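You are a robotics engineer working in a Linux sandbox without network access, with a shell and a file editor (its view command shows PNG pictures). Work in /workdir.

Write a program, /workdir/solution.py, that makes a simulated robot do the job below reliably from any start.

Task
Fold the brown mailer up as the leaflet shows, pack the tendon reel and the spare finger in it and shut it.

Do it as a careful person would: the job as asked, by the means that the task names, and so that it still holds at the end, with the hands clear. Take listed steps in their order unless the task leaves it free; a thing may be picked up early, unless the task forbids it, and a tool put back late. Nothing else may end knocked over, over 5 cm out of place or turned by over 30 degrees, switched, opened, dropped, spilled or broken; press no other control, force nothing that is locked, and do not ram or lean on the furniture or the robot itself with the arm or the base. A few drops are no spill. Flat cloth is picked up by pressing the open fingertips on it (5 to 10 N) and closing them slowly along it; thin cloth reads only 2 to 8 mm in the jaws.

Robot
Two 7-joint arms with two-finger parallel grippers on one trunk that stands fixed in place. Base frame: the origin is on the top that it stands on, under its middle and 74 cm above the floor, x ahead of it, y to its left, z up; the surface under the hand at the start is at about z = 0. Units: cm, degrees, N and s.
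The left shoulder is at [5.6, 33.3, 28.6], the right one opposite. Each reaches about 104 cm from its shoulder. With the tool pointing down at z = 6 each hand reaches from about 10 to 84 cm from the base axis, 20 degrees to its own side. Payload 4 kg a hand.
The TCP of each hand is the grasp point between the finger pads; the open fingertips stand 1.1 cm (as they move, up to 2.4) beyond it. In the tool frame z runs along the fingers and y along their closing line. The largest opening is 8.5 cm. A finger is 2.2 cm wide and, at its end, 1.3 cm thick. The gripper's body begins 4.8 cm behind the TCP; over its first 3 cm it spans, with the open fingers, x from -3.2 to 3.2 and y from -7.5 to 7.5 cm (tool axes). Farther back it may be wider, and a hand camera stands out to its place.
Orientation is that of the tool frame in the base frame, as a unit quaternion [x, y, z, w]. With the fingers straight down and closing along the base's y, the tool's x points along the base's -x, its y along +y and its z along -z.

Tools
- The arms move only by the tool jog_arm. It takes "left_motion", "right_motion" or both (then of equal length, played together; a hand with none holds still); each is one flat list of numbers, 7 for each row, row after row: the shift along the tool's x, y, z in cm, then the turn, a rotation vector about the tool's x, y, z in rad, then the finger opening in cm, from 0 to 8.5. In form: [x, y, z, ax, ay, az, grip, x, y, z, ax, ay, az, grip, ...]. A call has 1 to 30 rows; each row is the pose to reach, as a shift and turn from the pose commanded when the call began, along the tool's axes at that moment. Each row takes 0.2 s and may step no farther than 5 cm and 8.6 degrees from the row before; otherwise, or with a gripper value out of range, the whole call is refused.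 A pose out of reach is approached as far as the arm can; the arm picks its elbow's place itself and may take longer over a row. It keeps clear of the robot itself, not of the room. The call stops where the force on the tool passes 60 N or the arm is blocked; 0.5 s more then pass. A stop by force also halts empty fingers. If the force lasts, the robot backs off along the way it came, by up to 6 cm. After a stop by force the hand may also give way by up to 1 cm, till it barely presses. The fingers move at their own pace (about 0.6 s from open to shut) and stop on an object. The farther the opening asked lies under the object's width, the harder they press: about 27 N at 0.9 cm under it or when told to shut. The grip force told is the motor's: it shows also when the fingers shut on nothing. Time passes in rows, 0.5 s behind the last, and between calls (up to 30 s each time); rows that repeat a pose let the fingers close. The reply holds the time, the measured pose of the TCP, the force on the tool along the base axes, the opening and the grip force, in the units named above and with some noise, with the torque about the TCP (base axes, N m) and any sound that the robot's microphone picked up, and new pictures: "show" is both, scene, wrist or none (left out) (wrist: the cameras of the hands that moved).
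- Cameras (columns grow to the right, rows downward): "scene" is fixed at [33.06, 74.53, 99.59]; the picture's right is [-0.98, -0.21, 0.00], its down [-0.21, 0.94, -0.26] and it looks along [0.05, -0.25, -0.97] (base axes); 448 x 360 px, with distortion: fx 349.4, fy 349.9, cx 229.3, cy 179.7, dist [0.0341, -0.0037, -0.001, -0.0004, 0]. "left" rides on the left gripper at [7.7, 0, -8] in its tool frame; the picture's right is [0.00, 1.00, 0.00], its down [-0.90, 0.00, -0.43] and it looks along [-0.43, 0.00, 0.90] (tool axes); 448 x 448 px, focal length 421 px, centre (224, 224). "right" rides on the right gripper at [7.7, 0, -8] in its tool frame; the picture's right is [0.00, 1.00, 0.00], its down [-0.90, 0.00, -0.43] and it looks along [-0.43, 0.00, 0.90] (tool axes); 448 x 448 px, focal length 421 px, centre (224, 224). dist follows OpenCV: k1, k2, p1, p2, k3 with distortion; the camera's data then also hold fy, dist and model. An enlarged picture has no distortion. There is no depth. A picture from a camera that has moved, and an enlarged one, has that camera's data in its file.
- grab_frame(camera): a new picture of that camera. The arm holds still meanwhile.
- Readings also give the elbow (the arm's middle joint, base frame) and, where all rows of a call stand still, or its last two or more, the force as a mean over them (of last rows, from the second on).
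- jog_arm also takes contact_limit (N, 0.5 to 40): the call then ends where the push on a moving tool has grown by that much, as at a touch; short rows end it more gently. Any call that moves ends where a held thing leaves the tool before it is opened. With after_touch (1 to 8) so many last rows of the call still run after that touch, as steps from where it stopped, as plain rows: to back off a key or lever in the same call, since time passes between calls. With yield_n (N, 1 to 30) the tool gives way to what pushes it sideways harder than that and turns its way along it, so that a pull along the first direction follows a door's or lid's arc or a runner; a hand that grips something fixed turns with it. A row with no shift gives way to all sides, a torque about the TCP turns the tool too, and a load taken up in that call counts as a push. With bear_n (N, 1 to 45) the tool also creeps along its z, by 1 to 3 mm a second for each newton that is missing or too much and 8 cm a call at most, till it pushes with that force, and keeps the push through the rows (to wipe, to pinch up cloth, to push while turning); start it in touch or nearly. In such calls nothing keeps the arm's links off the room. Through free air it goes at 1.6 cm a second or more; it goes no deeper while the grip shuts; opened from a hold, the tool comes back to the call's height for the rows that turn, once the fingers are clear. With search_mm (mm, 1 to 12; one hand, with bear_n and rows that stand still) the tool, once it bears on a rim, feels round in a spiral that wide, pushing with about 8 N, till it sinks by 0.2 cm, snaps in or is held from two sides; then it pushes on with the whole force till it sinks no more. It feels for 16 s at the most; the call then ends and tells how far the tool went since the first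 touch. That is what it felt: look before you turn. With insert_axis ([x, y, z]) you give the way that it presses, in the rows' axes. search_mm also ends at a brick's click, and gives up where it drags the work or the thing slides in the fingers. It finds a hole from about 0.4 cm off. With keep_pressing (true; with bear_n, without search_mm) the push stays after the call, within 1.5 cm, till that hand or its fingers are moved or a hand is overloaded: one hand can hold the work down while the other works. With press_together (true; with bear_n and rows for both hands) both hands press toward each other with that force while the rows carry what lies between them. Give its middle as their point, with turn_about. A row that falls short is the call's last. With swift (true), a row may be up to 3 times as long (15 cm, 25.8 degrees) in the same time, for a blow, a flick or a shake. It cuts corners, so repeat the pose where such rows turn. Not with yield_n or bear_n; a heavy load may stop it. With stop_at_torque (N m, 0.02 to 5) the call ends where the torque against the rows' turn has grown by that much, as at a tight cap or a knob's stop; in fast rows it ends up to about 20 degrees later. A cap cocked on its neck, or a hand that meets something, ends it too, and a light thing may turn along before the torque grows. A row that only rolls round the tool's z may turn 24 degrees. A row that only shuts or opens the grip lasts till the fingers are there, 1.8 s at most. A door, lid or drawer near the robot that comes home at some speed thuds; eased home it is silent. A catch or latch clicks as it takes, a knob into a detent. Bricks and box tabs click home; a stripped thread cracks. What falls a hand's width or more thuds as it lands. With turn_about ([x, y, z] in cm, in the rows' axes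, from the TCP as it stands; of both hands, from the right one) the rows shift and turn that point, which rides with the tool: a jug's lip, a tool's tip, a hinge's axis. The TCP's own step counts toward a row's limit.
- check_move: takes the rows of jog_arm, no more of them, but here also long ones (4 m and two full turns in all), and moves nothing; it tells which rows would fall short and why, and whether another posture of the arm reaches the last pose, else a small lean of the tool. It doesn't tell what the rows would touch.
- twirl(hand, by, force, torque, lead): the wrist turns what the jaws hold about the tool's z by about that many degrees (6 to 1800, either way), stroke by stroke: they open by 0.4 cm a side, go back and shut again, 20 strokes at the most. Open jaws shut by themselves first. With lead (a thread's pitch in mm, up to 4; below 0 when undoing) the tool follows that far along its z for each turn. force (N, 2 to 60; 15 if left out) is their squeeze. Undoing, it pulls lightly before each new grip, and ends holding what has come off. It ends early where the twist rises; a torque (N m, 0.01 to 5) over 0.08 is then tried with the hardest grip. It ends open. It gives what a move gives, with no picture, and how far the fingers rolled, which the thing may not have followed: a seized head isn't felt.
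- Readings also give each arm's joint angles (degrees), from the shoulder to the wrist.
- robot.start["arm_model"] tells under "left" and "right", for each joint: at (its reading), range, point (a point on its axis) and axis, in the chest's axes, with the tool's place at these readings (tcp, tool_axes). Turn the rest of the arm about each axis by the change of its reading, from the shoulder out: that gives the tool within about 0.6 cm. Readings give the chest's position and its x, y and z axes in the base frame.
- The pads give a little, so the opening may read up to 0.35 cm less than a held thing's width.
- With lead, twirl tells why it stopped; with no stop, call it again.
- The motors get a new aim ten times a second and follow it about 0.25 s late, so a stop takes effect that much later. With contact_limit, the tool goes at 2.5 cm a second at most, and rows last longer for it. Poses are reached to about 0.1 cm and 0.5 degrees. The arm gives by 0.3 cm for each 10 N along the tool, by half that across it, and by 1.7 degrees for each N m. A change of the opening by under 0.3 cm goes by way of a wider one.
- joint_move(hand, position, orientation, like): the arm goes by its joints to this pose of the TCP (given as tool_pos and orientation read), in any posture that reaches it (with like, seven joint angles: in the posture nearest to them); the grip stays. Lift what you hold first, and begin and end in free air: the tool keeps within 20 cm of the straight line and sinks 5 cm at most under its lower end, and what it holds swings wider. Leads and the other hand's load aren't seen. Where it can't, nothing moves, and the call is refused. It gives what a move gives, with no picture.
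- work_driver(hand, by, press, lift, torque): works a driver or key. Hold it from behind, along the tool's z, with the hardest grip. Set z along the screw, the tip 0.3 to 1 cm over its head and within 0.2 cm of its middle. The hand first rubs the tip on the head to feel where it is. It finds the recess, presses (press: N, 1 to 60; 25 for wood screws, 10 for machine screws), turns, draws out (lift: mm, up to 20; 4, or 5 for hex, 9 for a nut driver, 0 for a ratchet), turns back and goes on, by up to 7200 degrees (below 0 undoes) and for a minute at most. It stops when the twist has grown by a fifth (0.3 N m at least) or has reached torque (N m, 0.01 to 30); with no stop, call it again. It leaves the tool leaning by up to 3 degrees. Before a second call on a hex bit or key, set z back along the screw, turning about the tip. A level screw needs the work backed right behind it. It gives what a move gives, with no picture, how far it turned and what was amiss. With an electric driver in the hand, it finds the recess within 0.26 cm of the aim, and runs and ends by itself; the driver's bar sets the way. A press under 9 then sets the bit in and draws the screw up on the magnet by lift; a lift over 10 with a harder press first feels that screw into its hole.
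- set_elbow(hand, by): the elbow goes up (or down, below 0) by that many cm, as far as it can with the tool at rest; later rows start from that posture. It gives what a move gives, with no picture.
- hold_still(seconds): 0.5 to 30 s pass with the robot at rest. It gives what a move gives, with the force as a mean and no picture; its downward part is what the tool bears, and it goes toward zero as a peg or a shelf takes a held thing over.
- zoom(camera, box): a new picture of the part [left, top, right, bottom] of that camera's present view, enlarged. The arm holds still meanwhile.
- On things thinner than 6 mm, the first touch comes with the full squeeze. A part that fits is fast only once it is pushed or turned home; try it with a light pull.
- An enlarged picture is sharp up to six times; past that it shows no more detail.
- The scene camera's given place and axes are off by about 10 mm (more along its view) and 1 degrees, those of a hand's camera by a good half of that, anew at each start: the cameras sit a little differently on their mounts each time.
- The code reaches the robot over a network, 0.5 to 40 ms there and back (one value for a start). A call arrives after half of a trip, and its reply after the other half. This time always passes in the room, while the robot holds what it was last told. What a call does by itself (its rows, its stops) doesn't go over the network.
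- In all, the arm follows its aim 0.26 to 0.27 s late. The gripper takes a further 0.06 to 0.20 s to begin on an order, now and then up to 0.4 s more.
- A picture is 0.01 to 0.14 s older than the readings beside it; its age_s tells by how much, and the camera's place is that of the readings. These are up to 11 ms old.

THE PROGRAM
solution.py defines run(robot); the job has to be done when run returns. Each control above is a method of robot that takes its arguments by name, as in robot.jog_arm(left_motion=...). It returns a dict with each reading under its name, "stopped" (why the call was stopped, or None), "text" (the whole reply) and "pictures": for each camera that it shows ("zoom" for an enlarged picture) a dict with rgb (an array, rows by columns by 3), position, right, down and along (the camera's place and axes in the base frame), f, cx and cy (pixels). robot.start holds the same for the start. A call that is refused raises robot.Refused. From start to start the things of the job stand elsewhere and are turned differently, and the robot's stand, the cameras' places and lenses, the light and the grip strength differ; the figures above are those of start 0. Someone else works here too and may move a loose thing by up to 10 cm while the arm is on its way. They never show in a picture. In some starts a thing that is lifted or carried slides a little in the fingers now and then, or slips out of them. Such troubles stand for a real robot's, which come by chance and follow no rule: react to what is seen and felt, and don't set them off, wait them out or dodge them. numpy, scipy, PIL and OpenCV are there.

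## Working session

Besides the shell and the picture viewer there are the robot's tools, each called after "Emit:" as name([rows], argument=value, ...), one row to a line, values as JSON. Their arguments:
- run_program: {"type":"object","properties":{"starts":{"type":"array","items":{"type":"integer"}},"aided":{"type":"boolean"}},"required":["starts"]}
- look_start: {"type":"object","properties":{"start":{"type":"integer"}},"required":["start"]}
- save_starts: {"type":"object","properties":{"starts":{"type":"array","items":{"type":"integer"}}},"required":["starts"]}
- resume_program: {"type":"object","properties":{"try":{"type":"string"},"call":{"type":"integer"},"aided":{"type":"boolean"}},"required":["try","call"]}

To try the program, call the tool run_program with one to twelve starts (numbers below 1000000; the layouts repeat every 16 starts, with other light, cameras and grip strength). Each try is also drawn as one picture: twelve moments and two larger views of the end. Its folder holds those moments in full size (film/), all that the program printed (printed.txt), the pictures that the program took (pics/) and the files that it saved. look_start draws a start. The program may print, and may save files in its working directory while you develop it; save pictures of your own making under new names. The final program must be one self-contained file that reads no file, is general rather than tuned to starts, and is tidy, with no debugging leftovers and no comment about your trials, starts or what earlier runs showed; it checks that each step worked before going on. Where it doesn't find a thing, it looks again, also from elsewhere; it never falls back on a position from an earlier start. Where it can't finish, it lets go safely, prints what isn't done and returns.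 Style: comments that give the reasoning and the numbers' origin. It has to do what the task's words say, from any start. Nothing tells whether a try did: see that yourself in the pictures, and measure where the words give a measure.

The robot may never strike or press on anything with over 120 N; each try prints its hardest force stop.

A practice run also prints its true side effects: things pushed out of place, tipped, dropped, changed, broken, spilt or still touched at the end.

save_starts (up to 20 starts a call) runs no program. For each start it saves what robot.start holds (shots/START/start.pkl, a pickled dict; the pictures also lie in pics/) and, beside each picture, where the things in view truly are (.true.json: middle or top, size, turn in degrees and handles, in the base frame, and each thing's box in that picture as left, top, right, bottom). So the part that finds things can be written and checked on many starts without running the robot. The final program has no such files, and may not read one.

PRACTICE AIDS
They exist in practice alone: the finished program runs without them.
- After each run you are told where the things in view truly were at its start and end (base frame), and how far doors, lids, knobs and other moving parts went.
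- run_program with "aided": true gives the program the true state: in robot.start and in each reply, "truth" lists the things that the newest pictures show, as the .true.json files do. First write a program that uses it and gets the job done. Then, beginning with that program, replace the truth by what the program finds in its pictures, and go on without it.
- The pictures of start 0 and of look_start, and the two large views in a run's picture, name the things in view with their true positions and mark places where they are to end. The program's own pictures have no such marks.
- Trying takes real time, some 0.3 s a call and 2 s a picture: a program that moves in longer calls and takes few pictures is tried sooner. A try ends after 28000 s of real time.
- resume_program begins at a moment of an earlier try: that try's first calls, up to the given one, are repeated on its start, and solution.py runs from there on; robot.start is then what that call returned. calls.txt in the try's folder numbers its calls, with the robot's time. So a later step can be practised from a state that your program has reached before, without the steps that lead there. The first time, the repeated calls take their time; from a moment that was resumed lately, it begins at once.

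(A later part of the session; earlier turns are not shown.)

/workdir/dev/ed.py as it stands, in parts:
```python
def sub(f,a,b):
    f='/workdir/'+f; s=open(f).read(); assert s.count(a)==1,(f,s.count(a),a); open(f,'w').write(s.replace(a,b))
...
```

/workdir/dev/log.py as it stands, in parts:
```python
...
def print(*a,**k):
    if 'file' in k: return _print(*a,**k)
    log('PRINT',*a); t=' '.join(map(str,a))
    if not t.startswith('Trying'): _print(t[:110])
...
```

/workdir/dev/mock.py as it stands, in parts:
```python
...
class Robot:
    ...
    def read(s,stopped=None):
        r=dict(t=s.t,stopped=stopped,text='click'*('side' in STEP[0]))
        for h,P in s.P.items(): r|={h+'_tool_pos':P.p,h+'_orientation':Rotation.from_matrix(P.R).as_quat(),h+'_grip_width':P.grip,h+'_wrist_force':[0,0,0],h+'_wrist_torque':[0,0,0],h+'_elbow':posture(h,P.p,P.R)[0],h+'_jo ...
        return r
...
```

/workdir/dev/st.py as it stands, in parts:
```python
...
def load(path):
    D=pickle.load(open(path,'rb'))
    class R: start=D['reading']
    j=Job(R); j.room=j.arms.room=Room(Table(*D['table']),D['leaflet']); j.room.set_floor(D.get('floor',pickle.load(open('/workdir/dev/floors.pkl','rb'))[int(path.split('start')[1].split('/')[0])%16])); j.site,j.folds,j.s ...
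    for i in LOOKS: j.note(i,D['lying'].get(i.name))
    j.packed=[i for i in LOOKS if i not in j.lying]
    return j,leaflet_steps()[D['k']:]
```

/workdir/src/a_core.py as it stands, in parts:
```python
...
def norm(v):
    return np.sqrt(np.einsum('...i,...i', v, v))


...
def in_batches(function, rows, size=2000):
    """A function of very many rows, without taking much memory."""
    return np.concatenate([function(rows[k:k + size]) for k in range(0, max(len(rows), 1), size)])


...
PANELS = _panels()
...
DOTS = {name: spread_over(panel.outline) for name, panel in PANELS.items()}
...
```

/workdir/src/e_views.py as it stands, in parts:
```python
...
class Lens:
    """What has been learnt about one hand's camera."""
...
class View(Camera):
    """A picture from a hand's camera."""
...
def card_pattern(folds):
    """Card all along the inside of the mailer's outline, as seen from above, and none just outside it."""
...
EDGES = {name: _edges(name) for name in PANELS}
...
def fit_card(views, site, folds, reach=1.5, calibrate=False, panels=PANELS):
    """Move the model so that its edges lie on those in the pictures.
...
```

```bash
cd /workdir && cat src/e_views.py
```

```text
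# ---------------------------------------------------------------------------- pictures

CAMERA_AT = np.array([7.7, 0, -8])                               # a hand's camera, in the tool frame
CAMERA_AXES = np.array([[0, 1, 0], [-0.903, 0, -0.43], [-0.43, 0, 0.903]]).T
COLUMNS = np.array([(*shoulder[:2], z, 5.0) for shoulder in SHOULDER.values() for z in range(2, 33, 5)]
                   + [(-0.5, 0, 2.5, 5.8), (-7, 0, 10.5, 4.5), (-1, 0, 10.5, 4.5), (5, 0, 10.5, 4.5)]
                   + [(-1 - 21 * share, 0, 10 + 65 * share, 3.8) for share in np.linspace(0, 1, 15)])


def robot_balls(*arms):
    return np.concatenate([COLUMNS] + [np.column_stack([balls, ARM_RADII]) for balls in arms])


class Lens:
    """What has been learnt about one hand's camera."""

    def __init__(self):
        self.error = np.zeros(6)          # of its mount: shift in cm and turn in degrees, along its own axes
        self.wood = None                  # redness and yellowness of the table, under this camera's colour cast


class Camera:
    """A pinhole camera among balls (x, y, z, radius) that hide things from it."""

    def __init__(self, p, R, balls, lens, f=421., centre=(224, 224), size=(448, 448)):
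        self.p, self.R, self.lens = np.array(p, float), np.array(R, float), lens
        self.f, self.centre, self.size = f, np.array(centre) - 0.5, np.array(size)
        self.balls = balls[norm(balls[:, :3] - self.p) > balls[:, 3] + 1.5]

    def placed(self):
        error = self.lens.error
        return self.p + self.R @ error[:3], self.R @ cv2.Rodrigues(np.radians(error[3:]))[0]

    def pixels(self, points):
        p, R = self.placed()
        q = (points - p) @ R
        return q[..., :2] / np.maximum(q[..., 2:], 0.01) * self.f + self.centre

    def sees(self, points, border=6):
        """Which points are in the picture and not behind the robot."""
        pixels = self.pixels(points)
        seen = ((pixels >= border) & (pixels <= self.size - 1 - border)).all(-1)
        rays, centres = points[seen] - self.p, self.balls[:, :3] - self.p
        ahead = unit(rays) @ centres.T
        along = np.clip(ahead, 0, norm(rays)[:, None])
        seen[seen] = ((centres ** 2).sum(-1) - 2 * along * ahead + along ** 2 > (self.balls[:, 3] + 0.5) ** 2).all(-1)
        return seen


class View(Camera):
    """A picture from a hand's camera."""

    def __init__(self, picture, balls, lens):
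        super().__init__(picture['position'], np.transpose([picture[axis] for axis in ('right', 'down', 'along')]), balls, lens,
                         picture['f'], (picture['cx'], picture['cy']), picture['rgb'].shape[1::-1])
        self.rgb = picture['rgb']
        # In log ratios a colour cast is a mere offset.  Grain and gloss move the wood's colour along
        # the line R/G = 0.45 G/B, so redness is counted from that line: card 0.05, dark red floor 0.3.
        red, green, blue = cv2.split(np.log(cv2.GaussianBlur(self.rgb.astype('f4'), (0, 0), 1.2) + 4))
        self.yellow = green - blue
        self.red = red - green - 0.45 * self.yellow
        self.light = green
        self.masks = {}

    def hidden(self):
        """NaN where the robot stands before the table, else 0."""
        pixels = np.moveaxis(np.mgrid[2:self.size[1]:4, 2:self.size[0]:4][::-1], 0, -1)
        p, R = self.placed()
        rays = np.insert((pixels - self.centre) / self.f, 2, 1, -1) @ R.T
        seen = self.sees(p - rays * p[2] / np.minimum(rays[..., 2:], -0.01), 0)
        return cv2.resize(np.where(seen, 0, np.nan).astype('f4'), tuple(self.size), interpolation=cv2.INTER_NEAREST)

    def looks_like(self, kind):
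        """1 for the pixels of that kind of surface, 0 for the others."""
        if kind not in self.masks:
            red, yellow = self.red - self.lens.wood[0], self.yellow - self.lens.wood[1]
            wood, grey = (abs(yellow) < 0.18) & (abs(red) < 0.13), (yellow < -0.2) & (abs(red) < 0.11)
            dim = self.light < (np.median(self.light[wood]) if wood.any() else 0) - 0.35
            self.masks[kind] = {
                'wood': wood, 'table': wood & (abs(red + 0.015) < 0.05), 'card': wood * np.clip((red - 0.01) / 0.035, 0, 1),
                'white': grey & ~dim, 'dark': grey & dim, 'floor': (red > 0.15) & (yellow < -0.15),
                'red': red > 0.45, 'blue': yellow < -0.62}[kind]
        return self.hidden + self.masks[kind]


def table_colour(views):
    """The table is the least red of the wooden things in the room, and fills most of the pictures."""
    red, yellow = (np.concatenate([getattr(view, name)[::4, ::4].ravel() for view in views]) for name in ('red', 'yellow'))
    red, yellow = (values[abs(yellow - 0.4) < 0.17] for values in (red, yellow))
    mode = np.percentile(red, 20)
    for _ in range(6):
        near = abs(red - mode) < 0.015
        mode = red[near].mean()
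    return mode, np.median(yellow[near])


def hand_camera(pose, balls):
    return Camera(pose.p + pose.R @ CAMERA_AT, pose.R @ CAMERA_AXES, balls, Lens())


def looking_poses(target, distance):
    """Open hands all round whose camera has the target a little above the middle of its picture."""
    ray = unit(CAMERA_AXES @ (0, -0.08, 1))
    leans = [(0, 0)] + list(itertools.product(range(0, 360, 45), (20, 38)))
    R = np.array([leaned(upright(yaw), rot(Z, towards) @ X, lean) for yaw in range(0, 360, 30) for towards, lean in leans])
    R = R[(R @ ray)[:, 2] < -0.7]                                 # no flatter than 45 degrees
    return Pose(target - R @ (CAMERA_AT + ray * distance), R, np.full(len(R), OPEN))


# ---------------------------------------------------------------------------- finding things by their colours

def level_grid(centre, reach, cell):
    steps = np.arange(-round(reach / cell), round(reach / cell) + 1) * cell
    return np.stack(np.meshgrid(centre[0] + steps, centre[1] + steps, [0], indexing='ij'), -1)[:, :, 0]


def mosaic(views, kind, points):
    """For a grid of points: the share of the pictures that show this kind of surface there, or NaN."""
    layers = np.array([cv2.remap(view.looks_like(kind).astype('f4'), view.pixels(points).astype('f4'), None,
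                                 cv2.INTER_LINEAR, borderValue=np.nan) for view in views])
    count = np.isfinite(layers).sum(0)
    return np.nansum(layers, 0) / np.where(count, count, np.nan)


def best_stretch(values):
    """Start and end of the run of values with the greatest sum."""
    sums = np.r_[0, np.cumsum(values)]
    end = np.argmax(sums - np.minimum.accumulate(sums))
    return np.argmin(sums[:end + 1]), end


def find_table(views, blank):
    """The rectangle with the most table and the least else; its front is the side with the most floor beyond."""
    reach, cell = 110, 0.5
    grid = level_grid((0, 0), reach, cell)
    top, white, floor = (mosaic(views, kind, grid) for kind in ('table', 'white', 'floor'))
    worth = np.nan_to_num(1.5 * top + 0.4 * white - floor - 0.5, nan=-0.02).astype('f4')     # the leaflet stands on it
    worth[(norm(grid - to_world(blank, 5 * Y)) < 24) & ~(floor > 0.1)] = 0.3

    def rectangle(yaw):
        cells = ((grid @ rot(Z, yaw).T + reach) / cell).astype('f4')
        turned = cv2.remap(worth, cells[..., 1], cells[..., 0], cv2.INTER_LINEAR)
        x0, x1 = best_stretch(np.maximum(turned, 0).sum(1) - 1)
        for _ in range(2):
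            y0, y1 = best_stretch(turned[x0:x1].sum(0))
            x0, x1 = best_stretch(turned[:, y0:y1].sum(1))
        return turned[x0:x1, y0:y1].sum(), Table(yaw, np.array([x0, y0]) * cell - reach, np.array([x1 - 1, y1 - 1]) * cell - reach)

    def floor_in_front(table):
        q = to_local((0, 0, table.yaw), grid[floor > 0.5])
        return ((q[:, 0] > table.low[0]) & (q[:, 0] < table.high[0]) & (abs(q[:, 1] - table.low[1] + 12) < 12)).sum()

    yaw = max(range(0, 90, 3), key=lambda yaw: rectangle(yaw)[0])
    yaw = max(yaw + np.arange(-2, 2, 0.25), key=lambda yaw: rectangle(yaw)[0])
    tables = [rectangle(float(wrap(yaw + turn)))[1] for turn in (0, 90, 180, 270)]
    return max(sorted(tables, key=lambda table: table.high[1] - table.low[1])[:2], key=floor_in_front)


def match(views, pattern, grid, yaws, allowed=True):
    """The site on a grid that a pattern fits best, and the fit: 1 at best, 0 for nothing.

    A pattern lists (kind of surface, points in the thing's frame, weight); a negative weight
    tells where that surface is not to be seen.
    """
    cell, size = grid[1, 0, 0] - grid[0, 0, 0], len(grid)
    border = int(max(norm(points[:, :2]).max() for _, points, _ in pattern) / cell) + 2
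    wide = level_grid(grid[size // 2, size // 2], (size // 2 + border) * cell, cell)

    @functools.cache
    def layer(kind, z):
        return np.nan_to_num(mosaic(views, kind, wide + Z * z)).astype('f4')

    fits = np.zeros((len(yaws), size, size), 'f4')
    for fit, yaw in zip(fits, yaws):
        for kind, points, weight in pattern:
            corners = (points @ rot(Z, yaw).T / cell + border).round().astype(int)
            for (i, j, _), z in zip(corners, points[:, 2]):
                fit += weight / len(points) * layer(kind, z)[i:i + size, j:j + size]
    fits = np.where(allowed, fits, -9)
    best, cells = np.unravel_index(fits.argmax(), fits.shape), np.argwhere(fits >= fits.max() - 0.01)
    k, i, j = cells[(abs(cells - best) <= 8).all(1)].T            # the middle of a flat top
    return np.array([*grid[i, j, :2].mean(0), wrap(yaws[k].mean())]), float(fits[best])


def find(views, pattern, table=None, near=None, turns=(0, 180)):
    """Search the whole table, or near a site, with yaws of turns[0] +- turns[1]; then sharpen the best match."""
    radius = max(norm(points[:, :2]).max() for _, points, _ in pattern)
    cell = 1. if radius > 10 else 0.5
    grid = level_grid((15, 0), 85, cell) if near is None else level_grid(near, 14, cell)
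    step = np.degrees(1.5 * cell / radius)
    yaws = turns[0] + np.linspace(-turns[1], turns[1], int(2 * turns[1] / step) + 1)
    site, _ = match(views, pattern, grid, yaws, table is None or table.depth(grid) > 1)
    return match(views, pattern, level_grid(site, 2 * cell, cell / 5), site[2] + np.linspace(-step, step, 9) * (turns[1] > 0))


def patch(xs, ys, zs):
    return np.array(list(itertools.product(xs, ys, zs)), float)


def ring(radius, z, count=20):
    return rot(Z, np.arange(count) * 360 / count) @ X * radius + Z * z


def easel_face(xs, zs):
    points = patch(xs, [-9.65], zs)
    return points + Y * points[:, 2:] * 0.563


# Sizes and colours are from rectified close-ups.  The leaflet leans back on an easel; its margin is white.
LEAFLET = [('white', easel_face(np.linspace(-20.3, 20.3, 15), [0.6]), 0.5),
           ('white', easel_face(np.linspace(-20, 20, 13), (3, 7, 11, 15)), 0.5),
           ('table', easel_face((-20, -17, -10, 0, 10, 17, 20), (0.6, 3, 7, 11)), -0.7),
           ('white', patch(np.linspace(-20, 20, 15), (-10.6, -12.5), [0]), -0.7),
           ('white', easel_face((-26, -23.5, -22, 22, 23.5, 26), (0.6, 3)), -0.7)]
LOOKS = {
    FINGER: [('red', patch((-5.3, -4.5, 3.95, 5.3), (-0.3, 0.3), [1.5]), 0.35), ('red', patch((-6.3, -3.6, 3.1, 6.3), (-0.3, 0.3), [1.5]), -0.2),
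             ('blue', patch((-2.3, -1.5, -0.65), (-0.55, 0.55), [1.5]), 0.35),
             ('wood', patch(np.linspace(-4.5, 4, 9), (-1.4, 1.4), [1.5]), 0.3), ('wood', patch(np.linspace(-4.5, 4, 9), (-0.6, 0.6), [1.5]), -0.3)],
    REEL: [('dark', ring(2.15, 1.7), 0.6), ('dark', ring(0.8, 1.7, 6), 0.4), ('dark', ring(2.9, 1.7), -0.6), ('dark', ring(3.8, 1.7), -0.4)]}


def find_item(views, item, table, near=None):
    return find(views, LOOKS[item], table, near, (0, 180 * (item is FINGER)))


def card_pattern(folds):
    """Card all along the inside of the mailer's outline, as seen from above, and none just outside it."""
    dots = np.concatenate([on_panel(name, DOTS[name], folds) for name in PANELS])
    grid = level_grid((0, 5), 27, 1.5).reshape(-1, 3)
    gaps = norm(grid[:, None, :2] - dots[:, :2])
    grid[:, 2] = (np.where(gaps < gaps.min(1, keepdims=True) + 0.7, dots[:, 2], 0).max(1) / 3).round() * 3
    outside = gaps.min(1) > 0.9
    inward = norm(grid[:, None, :2] - grid[outside, :2]).min(1)
    return [('card', grid[~outside & (inward > 1.6) & (inward < 4)], 1), ('card', grid[outside & (gaps.min(1) < 2.6)], -1)]


# ---------------------------------------------------------------------------- fitting the card's edges

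def _edges(name):
    """Points along a panel's outline and the way it runs there, without the creases of its flaps."""
    outline = PANELS[name].outline
    points, ways = [], []
    for a, b in zip(outline, np.roll(outline, -1, 0)):
        count = round(norm(b - a) / 0.7)
        points += [a + (b - a) * (k + 0.5) / count for k in range(count)]
        ways += [unit(b - a)] * count
    points, free = np.array(points), np.ones(len(points), bool)
    for flap in PANELS.values():
        if flap.parent == name:
            free &= ~within(flap.outline, points + 0.2 * flap.out[:2])
    return points[free], np.array(ways)[free]


EDGES = {name: _edges(name) for name in PANELS}


def card_edges(folds, names=PANELS):
    """Points on the card's edges, a second set a little further along them, and which of them can show.

    A crease shows as an edge only once it is bent.
    """
    parts = []
    for name in names:
        panel, (points, ways) = PANELS[name], EDGES[name]
        shows = (abs(points @ panel.out[:2] - panel.crease) > 0.01) | (abs(folds.get(name, 0)) > 35) | (name == 'base')
        parts.append((on_panel(name, points, folds), on_panel(name, points + 0.1 * ways, folds), shows))
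    return map(np.concatenate, zip(*parts))


def _shades(outline):
    """A panel's outline, 2 mm larger and with its last corner repeated so that all have eight."""
    grown = outline + 0.2 * np.sign(outline - outline.mean(0))
    return np.pad(grown, ((0, 8 - len(grown)), (0, 0)), 'edge')


SHADES = {name: _shades(panel.outline) for name, panel in PANELS.items()}


@functools.lru_cache(maxsize=8)
def shades(*folds):
    """The corners of all panels and the next corner of each; a panel's middle and its normal."""
    corners = np.array([on_panel(name, outline, dict(folds)) for name, outline in SHADES.items()])
    return corners, np.roll(corners, -1, 1), corners.mean(1), np.array([placement(name, dict(folds))[0][:, 2] for name in SHADES])


def in_sight(camera, site, folds, points):
    """Which points (mailer frame) the camera sees, past the robot and the card itself.

    Every panel is convex: it hides what is inside the pyramid from the eye through its outline, and beyond it.
    """
    (corners, following, middles, normals), eye = shades(*folds.items()), to_local(site, camera.p)
    rays, faces = (points - eye).T, np.cross(corners - eye, following - eye)
    faces *= np.sign(faces @ (middles - eye)[..., None])
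    inside = (faces.reshape(-1, 3) @ rays >= 0).reshape(len(faces), 8, -1).all(1)
    share = ((middles - eye) * normals).sum(1)[:, None] / (normals @ rays + 1e-9)
    return camera.sees(to_world(site, points)) & ~(inside & (share > 0) & ((1 - share) * norm(rays.T) > 0.5)).any(0)


def edge_profiles(view, points, further, reach):
    """How much of an edge (0 to 1) there is at each pixel across these edges, and the way across."""
    pixels = view.pixels(points)
    along = unit(view.pixels(further) - pixels)
    across = along @ [[0, 1], [-1, 0]]
    spots = (pixels[:, None, None] + across[:, None, None] * np.arange(-reach - 1, reach + 2)[:, None, None]
             + along[:, None, None] * np.array([-3, 0, 3])[:, None]).astype('f4').reshape(len(points), -1, 2)
    squared = 0
    for image, typical in ((view.light, 0.045), (view.red, 0.016)):           # of a plain edge, over two pixels
        values = cv2.remap(image, spots, None, cv2.INTER_LINEAR, borderMode=cv2.BORDER_REPLICATE).reshape(len(points), -1, 3).mean(2)
        squared += ((values[:, 2:] - values[:, :-2]) / typical) ** 2
    ridge = squared / ndimage.maximum_filter1d(squared + 1e-9, 7, axis=1)     # keeps a strong edge as narrow as a weak one
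    return squared / (1 + squared) * ridge ** 2, across


Fit = namedtuple('Fit', 'site folds share doubt')
MOUNT_DOUBT = np.array([0.4, 0.4, 0.6, 0.6, 0.6, 0.6])            # of a Lens.error, as the robot's data give it


def fit_card(views, site, folds, reach=1.5, calibrate=False, panels=PANELS):
    """Move the model so that its edges lie on those in the pictures.

    The unknowns are the site, the bent creases' angles and, to calibrate, the cameras' mounts.
    The site is first searched on a grid within `reach`; then all are drawn to the nearest edges,
    with a pull that narrows from round to round.  `share` is that of the model's edges that
    were found, and `doubt` how unsure the site's x and y remain.
    """
    folds = {**folds, **locked(folds)}
    bent = [name for name in panels if folds.get(name) and name not in locked(folds)]
    lenses = list(dict.fromkeys(view.lens for view in views)) if calibrate else []
    doubts = np.concatenate([[3, 3, 6], [5.] * len(bent), *[MOUNT_DOUBT] * len(lenses)])
    first = np.concatenate([site, [folds[name] for name in bent], *[np.zeros(6)] * len(lenses)])
    values, offsets = first.copy(), np.arange(-45, 46)

    def state(values):
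        for lens, error in zip(lenses, values[3 + len(bent):].reshape(-1, 6)):
            lens.error = error
        return values[:3], {**folds, **dict(zip(bent, values[3:]))}

    def measure():
        """Edge profiles, and by how many pixels each unknown moves each edge across itself."""
        moved = []
        for step in np.eye(len(values)) * 0.05:
            site, now = state(values + step)
            points = to_world(site, next(card_edges(now, panels)))
            moved.append([view.pixels(points) for view in views])
        site, now = state(values)
        points, further, shows = card_edges(now, panels)
        profiles, slopes = [np.zeros((0, len(offsets)))], [np.zeros((0, len(values)))]
        for view, there in zip(views, np.swapaxes(moved, 0, 1)):
            seen = shows & in_sight(view, site, now, points)
            if seen.any():
                here, ahead = to_world(site, points[seen]), to_world(site, further[seen])
                profile, across = edge_profiles(view, here, ahead, offsets[-1])
                profiles.append(profile)
                slopes.append(((there[:, seen] - view.pixels(here)) * across).sum(-1).T / 0.05)
        return np.concatenate(profiles), np.concatenate(slopes)

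    profiles, slopes = measure()
    if len(profiles) < 20:
        return Fit(site, folds, 0., 9.)
    # Edges that hang on unsure angles count for little in the search: their profiles are smeared.
    smear = np.hypot(norm(slopes[:, 3:] * doubts[3:]), 2)
    blurred = np.array([ndimage.gaussian_filter1d(row - row.mean(), width, mode='constant') for row, width in zip(profiles, smear)])
    steps = np.arange(-reach, reach + 0.1, 0.25)
    grid = np.array(list(itertools.product(steps, steps, steps[::2] * 3)))
    index = np.clip((grid @ slopes[:, :3].T).round().astype(int) - offsets[0], 0, len(offsets) - 1)
    values[:3] += grid[blurred[np.arange(len(blurred)), index].sum(1).argmax()]

    for widths in ((1, 0.8, 0.6), (0.45, 0.3, 0.2), (0.1, 0.05, 0, 0)):
        (profiles, slopes), change = measure(), np.zeros(len(values))
        for width in np.repeat(widths, 3):
            spread = np.hypot(width * norm(slopes[:, 3:] * doubts[3:]), 1.5 + 2 * width)
            pull = profiles ** 2 * np.exp(-0.5 * ((offsets - (slopes @ change)[:, None]) / spread[:, None]) ** 2)
            found = pull.sum(1) / (pull.sum(1) + 0.15)
            # Neighbouring points err alike, so that each is worth a tenth of a measurement.
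            weighted = slopes.T * found / spread ** 2 * 0.1
            covariance = np.linalg.inv(weighted @ slopes + np.diag(doubts ** -2.))
            change = covariance @ (weighted @ (pull @ offsets / (pull.sum(1) + 1e-9)) + (first - values) / doubts ** 2)
        values += change
    return Fit(*state(values), float((found > 0.5).mean()), float(np.sqrt(np.linalg.eigvalsh(covariance[:2, :2]).max())))


def edge_score(views, site, folds, panels):
    """By how many the points of these panels' edges that are found outnumber those that are missed."""
    (points, further, shows), score = card_edges(folds, panels), 0
    for view in views:
        seen = shows & in_sight(view, site, folds, points)
        if seen.any():
            profile = edge_profiles(view, to_world(site, points[seen]), to_world(site, further[seen]), 3)[0]
            score += (2 * profile.max(1) - 1).sum()
    return score


def covered(view, site, folds, panels):
    """The pixels that these panels cover in a picture of a quarter the size."""
    mask = np.zeros(view.size[::-1] // 4, 'u1')
    for name in panels:
        corners = view.pixels(to_world(site, on_panel(name, PANELS[name].outline, folds)))
        cv2.fillConvexPoly(mask, np.clip(corners * 2 - 3, -9000, 9000).round().astype('i4'), 1, shift=3)
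    return mask > 0


def unexplained(view, site, folds, panels):
    """For each such pixel outside these panels: its area in square cm if it shows card, else minus that."""
    card = cv2.resize(np.nan_to_num(2 * view.looks_like('card') - 1), tuple(view.size // 4), interpolation=cv2.INTER_AREA)
    return np.where(covered(view, site, folds, panels), 0, card * (4 * norm(view.p - site * [1, 1, 0]) / view.f) ** 2)


SURE = 0.8                                # of the edges have to be found for a fit to count


def likeliest(views, site, folds, names, shapes, inertia):
    """The one of some shapes of these panels that the pictures bear out best; each degree of change costs `inertia`.

    Edges alone would take the creases of a flat flap for a standing one; its silhouette tells them apart.
    """
    moved = family(names)
    areas = [unexplained(view, site, folds, set(PANELS) - set(moved)) for view in views]

    def score(shape):
        silhouette = sum(area[covered(view, site, shape, moved)].sum() for view, area in zip(views, areas))
        change = sum(abs(shape.get(name, 0) - folds.get(name, 0)) for name in names)
        return edge_score(views, site, shape, moved) + silhouette / 3 - inertia * change

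    return max(shapes, key=score)


def read_card(views, site, folds, steps=()):
    """After a try at some steps: place the card by the panels that they left alone, then try all shapes of the others."""
    moved = family([name for step in steps for name in step.goal])
    rest, shapes = [name for name in PANELS if name not in moved], [folds]
    if 'back wall' in moved[:1] or 0 < folds.get('back wall', 0) < 35:
        # With that wall only just begun the card is tail-heavy, and may have rocked back onto it.
        shapes = [{**folds, 'base': angle} for angle in ((0, 7, 14, 21) if steps else (0, folds['back wall']))]
    fit = None
    for shape in shapes:
        if fit is None or fit.share < 0.93:
            other = fit_card(views, site, shape, panels=rest)
            fit = other if fit is None or other.share > fit.share + 0.04 else fit
    shape = fit.folds
    for step in steps:
        shape = likeliest(views, fit.site, shape, step.goal, step.outcomes(shape), 0.02)
    for side in SIGN:                                             # a tab can come out again while other folds are made
        wall = f'{side} outer wall'
        if wall in locked(shape) and wall not in moved:
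            sprung = [side_folds(side, shape, *state) for state in itertools.product(range(35, 64, 7), range(85, 135, 12))]
            shape = likeliest(views, fit.site, shape, [wall], [shape, *sprung], 0.2)
    return fit_card(views, fit.site, shape, 0.5) if steps or shape is not fit.folds else fit
```

```bash
cd /workdir && cat src/f_looking.py
```

```text
# ---------------------------------------------------------------------------- getting about

class Flying:
    """Takes the hands through the air, past all that is known to be there."""

    def __init__(self, robot):
        self.room = Room()
        self.arms = Arms(robot, self.room)
        self.site = None                  # of the mailer
        self.seen = {}                    # its fold angles, as last seen
        self.held = None                  # (hand, hold) while it is being held
        self.random = np.random.default_rng(0)
        self.pondering_since = None       # processor time at which the search for the next flight began

    def card_dots(self):
        return raised_dots({}) if self.site is None else to_world(self.site, raised_dots(self.seen))

    def fly(self, hand, route):
        arms = self.arms
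        # The route's poses are 1.5 cm apart: take longer strides except next to its ends.
        rows = [pose for k, pose in enumerate(route, 1 - len(route))
                if k % (2 if min(-k, k + len(route)) < 7 else 3) == 0]
        arms.settle(hand)
        stopped = arms.move(hand, rows)
        there = arms.pose(hand)
        if stopped and stopped != 'out of reach':
            raise Trouble(f'the {hand} hand was stopped on its way: {stopped}')
        if norm(there.p - route[-1].p) > 1 or norm(rotvec(there.R.T @ route[-1].R)) > 0.06:
            raise Stuck(f'the {hand} hand did not get where it was sent')
        arms.raise_elbow(hand, 6.5)
        arms.settle(hand)
        if arms.is_wound_up(hand):
            raise Stuck(f'the {hand} shoulder is wound up')

    def unwind(self, hand):
        """The upper arm is upright when the tool points down 31 cm from the column and 34 cm high."""
        arms, row = self.arms, polar(hand, self.arms.pose(hand))
        for turn in (0, -15, 15, -35, 35):
            goal = picked(from_polar(hand, [[row[0] + turn, 31, 34, 0, 0, np.clip(row[5], -130, 130)]], arms.aim[hand].grip), 0)
            route = comfort(self.room, hand, stacked([goal]))[0] > 1 and self.route(hand, arms.pose(hand), goal, arms.balls(OTHER[hand]))
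            if route:
                with contextlib.suppress(Stuck):
                    self.fly(hand, route)
                return arms.unwind(hand)

    def route(self, hand, start, goal, other_balls):
        """A load is taken over the table if there is such a way: it is to land there should it slip out."""
        self.arms.refresh()
        self.pondering_since, load = self.pondering_since or time.process_time(), self.arms.loads.get(hand, ())
        routes = (air_route(self.room, hand, start, goal, other_balls, self.card_dots(), load, over_table, self.random, self.pondering_since + 25)
                  for over_table in ((True, False) if len(load) else [False]))
        return next(filter(None, routes), None)

    def try_flights(self, flights):
        """Do these (hand, goal) flights one after the other, provided that there is a way for all."""
        arms, routes = self.arms, []
        for hand, _ in flights:
            if arms.is_wound_up(hand):
                self.unwind(hand)
        poses, balls = ({hand: get(hand) for hand in HANDS} for get in (arms.pose, arms.balls))
        for hand, goal in flights:
            routes.append(self.route(hand, poses[hand], goal, balls[OTHER[hand]]))
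            if routes[-1] is None:
                return False
            poses[hand], balls[hand] = goal, arm_balls(hand, *goal)[0]
        self.pondering_since = None
        try:
            for (hand, _), route in zip(flights, routes):
                self.fly(hand, route)
        except Stuck:
            return False
        return True

    def asides(self, hand, poses):
        """A few flights that put an idle hand where the other one can take these poses, and best fly straight to them."""
        arms, mover = self.arms, OTHER[hand]
        way = from_polar(mover, np.linspace(polar(mover, arms.pose(mover)), polar(mover, picked(poses, 0)), 6), OPEN)
        there = np.concatenate([arm_balls(mover, *poses)[0], arms.balls(mover)[None]])
        wide, near = (resting_poses(self.room, hand, arms.aim[hand], avoid) for avoid in (np.concatenate([there, arm_balls(mover, *way)[0]]), there))
        return [(hand, pose) for pose in wide[:16:15] + near[:16:15]]

    def part(self):
        """Take the hands back to their own sides, once they have got in each other's way."""
        self.pondering_since = None
        homes = {hand: from_polar(hand, [(-SIGN[hand] * 30, 34, 34, 0, 0, 0)], self.arms.aim[hand].grip) for hand in HANDS}
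        flights = [(hand, pose) for hand in HANDS for pose in resting_poses(
            self.room, hand, picked(homes[hand], 0), arm_balls(OTHER[hand], *homes[OTHER[hand]])[0])[:1]]
        return self.try_flights(flights) or self.try_flights(flights[::-1])

    def rise(self):
        """Take the free hands well above the card, unless the other one is busy."""
        for hand in HANDS:
            if not (self.held or self.arms.loads) and self.arms.pose(hand).p[2] < 24:
                any(self.try_flights([aside]) for aside in self.asides(hand, stacked([self.arms.pose(OTHER[hand])])))

    def travel(self, hand, goal, then=None):
        """Fly one hand; the other one steps aside if it is in the way.

        `then` are the poses that this hand is to work through, with the other one above the card's reach.
        """
        idle, poses = OTHER[hand], stacked([goal] if then is None else some(then, min(len(then), 12)))

        def got_there():
            clear = (balls_gap(self.arms.balls(idle), ARM_RADII, arm_balls(hand, *poses)[0], ARM_RADII).min() > 3
                     and (then is None or self.arms.pose(idle).p[2] > 25))
            return ((clear and self.try_flights([(hand, goal)]))
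                    or any(self.try_flights([aside, (hand, goal)]) for aside in self.asides(idle, poses)))

        return got_there() or (then is not None and self.part() and got_there())

    def meet(self, goals):
        """Fly both hands to their goals, in whichever order leaves room."""
        orders = [[(hand, goals[hand]) for hand in order] for order in (HANDS, HANDS[::-1])]
        return (any(self.try_flights(order) for order in orders)
                or any(self.try_flights([aside, first, second]) for first, second in orders
                       for aside in self.asides(second[0], stacked([first[1]]))[::2])
                or (self.part() and any(self.try_flights(order) for order in orders)))


# ---------------------------------------------------------------------------- looking

class Looking(Flying):
    """Finds things with the hands' cameras; the fixed one is too coarse for the card's edges."""

    def __init__(self, robot):
        super().__init__(robot)
        self.lenses = {hand: Lens() for hand in HANDS}
        self.lying = {}                   # the sites of the items that are still on the table

    def view(self, hand):
        picture = self.arms.call('grab_frame', camera=hand)['pictures'][hand]
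        return View(picture, robot_balls(*map(self.arms.balls, HANDS)), self.lenses[hand])

    def look_round(self, inwards):
        """Six pictures from each hand, turned round high up and this far towards the robot's middle."""
        arms, rows, views = self.arms, {}, []
        middle = np.mean([[SHOULDER[hand], arms.pose(hand).p] for hand in HANDS], (0, 1))
        for hand in HANDS:
            pose = arms.pose(hand)
            rows[hand] = polar(hand, pose._replace(p=pose.p + inwards * unit((middle - pose.p) * [1, 1, 0])))
            rows[hand][1:5] = np.clip(rows[hand][1], 28, 44), 44, 0, 0
            arms.shift(hand, Z * max(38 - pose.p[2], 0))
            if not self.try_flights([(hand, picked(from_polar(hand, [rows[hand]], OPEN), 0))]):
                rows[hand] = polar(hand, arms.pose(hand))
        for hand, row in rows.items():
            for roll in np.arange(-150, 151, 60) * (-1 if row[5] > 0 else 1):
                goal = np.r_[row[:5], roll]
                arms.move(hand, [Pose(*pose) for pose in zip(*from_polar(hand, polar_line(row, goal)[::-4][::-1], OPEN))])
                views.append(self.view(hand))
                row = goal
            self.lenses[hand].wood = self.lenses[hand].wood or table_colour(views[-6:])
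        return views

    def survey(self):
        """Find the blank, the table, the leaflet and the items."""
        views = []
        for inwards in (10, 16, -12):
            views += self.look_round(inwards)
            site, match = find(views, card_pattern({}))
            if match > 0.5:
                self.site = fit_card(views, site, {}, calibrate=True).site
                table = find_table(views, self.site)
                leaflet, match = find(views, LEAFLET, table, None, (table.yaw, 25))
                if match > 0.5:
                    break
        else:
            raise Trouble('the blank and its leaflet were not found')
        self.room = self.arms.room = Room(table, leaflet)
        for item in LOOKS:
            self.note(item, find_item(views, item, table)[0])
        # The flat blank is a known pattern: seen from several sides, it shows how each camera sits on its mount.
        close = []
        for hand in HANDS * 3:
            close += self.look_at_card(close, [hand])
        fit = fit_card(views + close, self.site, {}, calibrate=True)
        self.site = fit.site
        self.room.set_floor(mosaic(views + close, 'floor', self.room.level_cells()) > 0)
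        if fit.share < 0.75:
            self.find_card()
        for item in LOOKS:
            self.locate(item)

    def look_at(self, target, distance, hands=HANDS, unlike=(), worth=None):
        """A list with one picture of the target, from another side than the views `unlike`; or an empty one.

        `worth` tells how many cm of travel a camera's place is worth.
        """
        worth = worth or (lambda camera: 300 * camera.sees(target + ring(5, 0)).mean())
        arms, poses, options = self.arms, looking_poses(target, distance), []
        busy = set(arms.loads) | set(self.held[:1] if self.held else ())
        for hand in set(hands) - busy:
            now, other = polar(hand, arms.pose(hand)), arms.balls(OTHER[hand])
            for k in np.nonzero(comfort(self.room, hand, poses) > 1)[0]:
                pose = picked(poses, k)
                balls = arm_balls(hand, *pose)[0]
                crowded, camera = balls_gap(balls, ARM_RADII, other, ARM_RADII) < 3, hand_camera(pose, robot_balls(balls, other))
                if not (crowded and busy):
                    novel = min([0.7 * distance] + [norm(camera.p - view.p) for view in unlike]) / distance
                    cost = norm((polar(hand, pose) - now) * POLAR_CM) + 60 * crowded
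                    options.append((cost - 150 * novel - worth(camera), hand, k))
        for _, hand, k in sorted(options)[:12:2]:
            if self.try_flights([(hand, picked(poses, k))]) if busy else self.travel(hand, picked(poses, k)):
                return [self.view(hand)]
        return []

    def look_at_card(self, unlike, hands=HANDS, names=(), wide=False):
        """A picture with many of the card's edges in it, above all those of the panels named."""
        sets = [points[shows] for points, _, shows in (card_edges(self.seen, part) for part in (PANELS, family(names)) if part)]
        sets[0] = sets[0][::3]
        middle = np.mean([(points.min(0) + points.max(0)) / 2 for points in sets], 0)

        def worth(camera):
            return sum(200 * in_sight(camera, self.site, self.seen, points).mean() for points in sets)

        for distance in (55, 46) if wide else (46, 38, 55) if 'back wall' not in self.seen else (40, 48, 33):
            views = self.look_at(to_world(self.site, middle), distance, hands, unlike, worth)
            if views:
                return views
        return []

    def find_card(self, *steps):
        """Measure the site and the folds anew, above all those that these steps were to make."""
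        self.rise()
        names = [name for step in steps for name in step.goal]
        views = self.look_at_card([], names=names)
        for wide, sure in ((False, SURE), (True, SURE), (True, 0.9 * SURE)):
            views += self.look_at_card(views, names=names, wide=wide)
            if not views:
                continue
            fit = read_card(views, self.site, self.seen, steps)
            if fit.share < SURE:                                  # somebody may have moved it
                site = find(views, card_pattern(self.seen), self.room.table, self.site, (self.site[2], 180 if wide else 40))[0]
                fit = max(fit, read_card(views, site, self.seen, steps), key=lambda fit: fit.share)
            if fit.share >= sure and fit.doubt < 0.25:
                self.site, self.seen = fit.site, fit.folds
                return
        raise Trouble('the mailer was not found again')

    def card_has_moved(self, hands=HANDS):
        """A glance from where the hands stand.  It only raises the alarm: so close up, few edges show."""
        views = [self.view(hand) for hand in hands]
        here, elsewhere = (fit_card(views, self.site, self.seen, reach) for reach in (0, 1.5))
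        return here.doubt < 9 and (here.share < max(0.6, elsewhere.share - 0.1) or site_distance(here.site, self.site) > 0.6)

    def note(self, item, site):
        """Where an item lies on the table now; None once it is taken."""
        self.lying = {other: place for other, place in {**self.lying, item: site}.items() if place is not None}
        self.mind(self.lying)

    def mind(self, items):
        """Keep clear of just these items."""
        self.room.set_things([Thing(self.lying[item], item.size) for item in items])

    def look_at_spot(self, spot, distance, unlike=(), radius=5):
        """A picture of a spot where an item may lie, from where the card hides least of it."""
        points = to_local(self.site, spot) * [1, 1, 0] + ring(radius, 1.7)
        return self.look_at(spot, distance, unlike=unlike, worth=lambda camera: 300 * in_sight(camera, self.site, self.seen, points).mean())

    def locate(self, item, near=None, insist=True):
        """Find an item close up; failing that from further off, and at last all over the table."""
        table, near = self.room.table, self.lying[item] if near is None else near
        views, spots = [], level_grid((15, 0), 75, 25).reshape(-1, 3)
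        spots = spots[table.depth(spots) > 3]
        spots = [near * [1, 1, 0]] * 2 + list(spots[np.argsort(norm(spots - near * [1, 1, 0]))])
        for spot in [None] + spots[:None if insist else 1]:
            if spot is not None:
                views += self.look_at_spot(spot, 48, views[-1:], 8)
                near, match = find_item(views[-1:], item, table) if views else (near, 0)
                if match < 0.5:
                    continue
            close = self.look_at_spot(near * [1, 1, 0], 26) or self.look_at_spot(near * [1, 1, 0], 34)
            site, match = find_item(close, item, table, near) if close else (near, 0)
            if match > 0.7:
                return self.note(item, site)
        if insist:
            raise Trouble(f'the {item.name} was not found')
```

```bash
cd /workdir && grep -n -A8 "def in_batches" src/*.py && cat dev/rec.py | head -30 && cat dev/ed.py && python - <<'E'
import glob,tracemalloc,time
for f in sorted(glob.glob('src/[a-g]_*.py')): exec(compile(open(f).read(),f,'exec'))
tracemalloc.start(); t=time.time(); p=card_pattern({}); print(tracemalloc.get_traced_memory()[1]/1e6,time.time()-t,[len(x[1]) for x in p])
print(sum(len(DOTS[n]) for n in PANELS), sum(len(EDGES[n][0]) for n in PANELS))
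E
```

```text
src/a_core.py:79:def in_batches(function, rows, size=2000):
src/a_core.py-80-    """A function of very many rows, without taking much memory."""
src/a_core.py-81-    return np.concatenate([function(rows[k:k + size]) for k in range(0, max(len(rows), 1), size)])
src/a_core.py-82-
src/a_core.py-83-
src/a_core.py-84-def upright(yaw):
src/a_core.py-85-    """The tool pointing straight down, its x (the camera's side) towards this heading."""
src/a_core.py-86-    return rot(Z, yaw) @ np.diag([1., -1., -1.])
src/a_core.py-87-
import pickle,sys,cv2,numpy as np
def load(f):
    out=[]
    with open(f,'rb') as h:
        while True:
            try: out.append(pickle.load(h))
            except EOFError: return out
if __name__=='__main__':
    # python dev/rec.py run n [n ...] : sheet of the pictures of these finds
    R=load(sys.argv[1]+'/rec.pkl'); ims=[]
    for n in sys.argv[2:]:
        for r in R:
            if r['tag']!='x' and r['tag'][1]==int(n):
                im=cv2.imdecode(r['png'],1)[...,::-1].copy(); cv2.putText(im,f"{r['tag'][0]}{n} {r['hand']}",(4,16),0,.55,(0,255,255),2); ims.append(im)
    ims+=[ims[0]*0]*(-len(ims)%min(3,len(ims))); c=min(3,len(ims))
    cv2.imwrite('v/a.png',np.vstack([np.hstack(ims[k:k+c]) for k in range(0,len(ims),c)]))
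def sub(f,a,b):
    f='/workdir/'+f; s=open(f).read(); assert s.count(a)==1,(f,s.count(a),a); open(f,'w').write(s.replace(a,b))
def cut(f,a,b,new):
    f='/workdir/'+f; s=open(f).read(); assert s.count(a)==1,(f,s.count(a),a); i=s.index(a); j=s.index(b,i) if b else len(s); open(f,'w').write(s[:i]+new+s[j:])
59.214763 0.22248578071594238 [108, 119]
1350 523
```

```bash
cd /workdir && python - <<'E'
exec(open('dev/ed.py').read())
sub('src/e_views.py',"""    index = np.clip((grid @ slopes[:, :3].T).round().astype(int) - offsets[0], 0, len(offsets) - 1)
    values[:3] += grid[blurred[np.arange(len(blurred)), index].sum(1).argmax()]
""","""
    def support(moves):
        index = np.clip((moves @ slopes[:, :3].T).round().astype(int) - offsets[0], 0, len(offsets) - 1)
        return blurred[np.arange(len(blurred)), index].sum(1)

    values[:3] += grid[in_batches(support, grid, 100).argmax()]
""")
sub('src/e_views.py',"    gaps = norm(grid[:, None, :2] - dots[:, :2])\n","    gaps = spatial.distance.cdist(grid[:, :2], dots[:, :2])\n")
E
./build && python - <<'E'
import glob,tracemalloc,time,pickle,sys
for f in sorted(glob.glob('src/[a-g]_*.py')): exec(compile(open(f).read(),f,'exec'))
sys.path.insert(0,'dev'); from rec import load
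R=[r for r in load('runs/080_start13/rec.pkl') if r['tag']!='x'][:6]
V=[]
for r in R:
    L=Lens(); L.error=r['error']; L.wood=r['wood']
    V.append(View(dict(position=r['p'],right=r['R'][:,0],down=r['R'][:,1],along=r['R'][:,2],f=r['f'],cx=r['centre'][0]+.5,cy=r['centre'][1]+.5,rgb=cv2.imdecode(r['png'],1)),r['balls'],L))
tracemalloc.start(); p=card_pattern({}); print(tracemalloc.get_traced_memory()[1]/1e6,[len(x[1]) for x in p]); tracemalloc.reset_peak()
print(R[0]['tag'],R[0]['site'],R[0]['truth'].get('brown mailer'))
print(fit_card(V[:1]*16,R[0]['site']+[.5,.3,1],{}),tracemalloc.get_traced_memory()[1]/1e6)
E
```

```text
51.615862 [108, 119]
('glance', 1, ()) [ 12.55773507  10.9015145  -80.56003324] (None, [12.5, 10.9, 0.1], -80.0)
Fit(site=array([ 12.76528686,  10.97377341, -79.37990705]), folds={}, share=0.9210526315789473, doubt=0.1069361565222774) 3.250797
```

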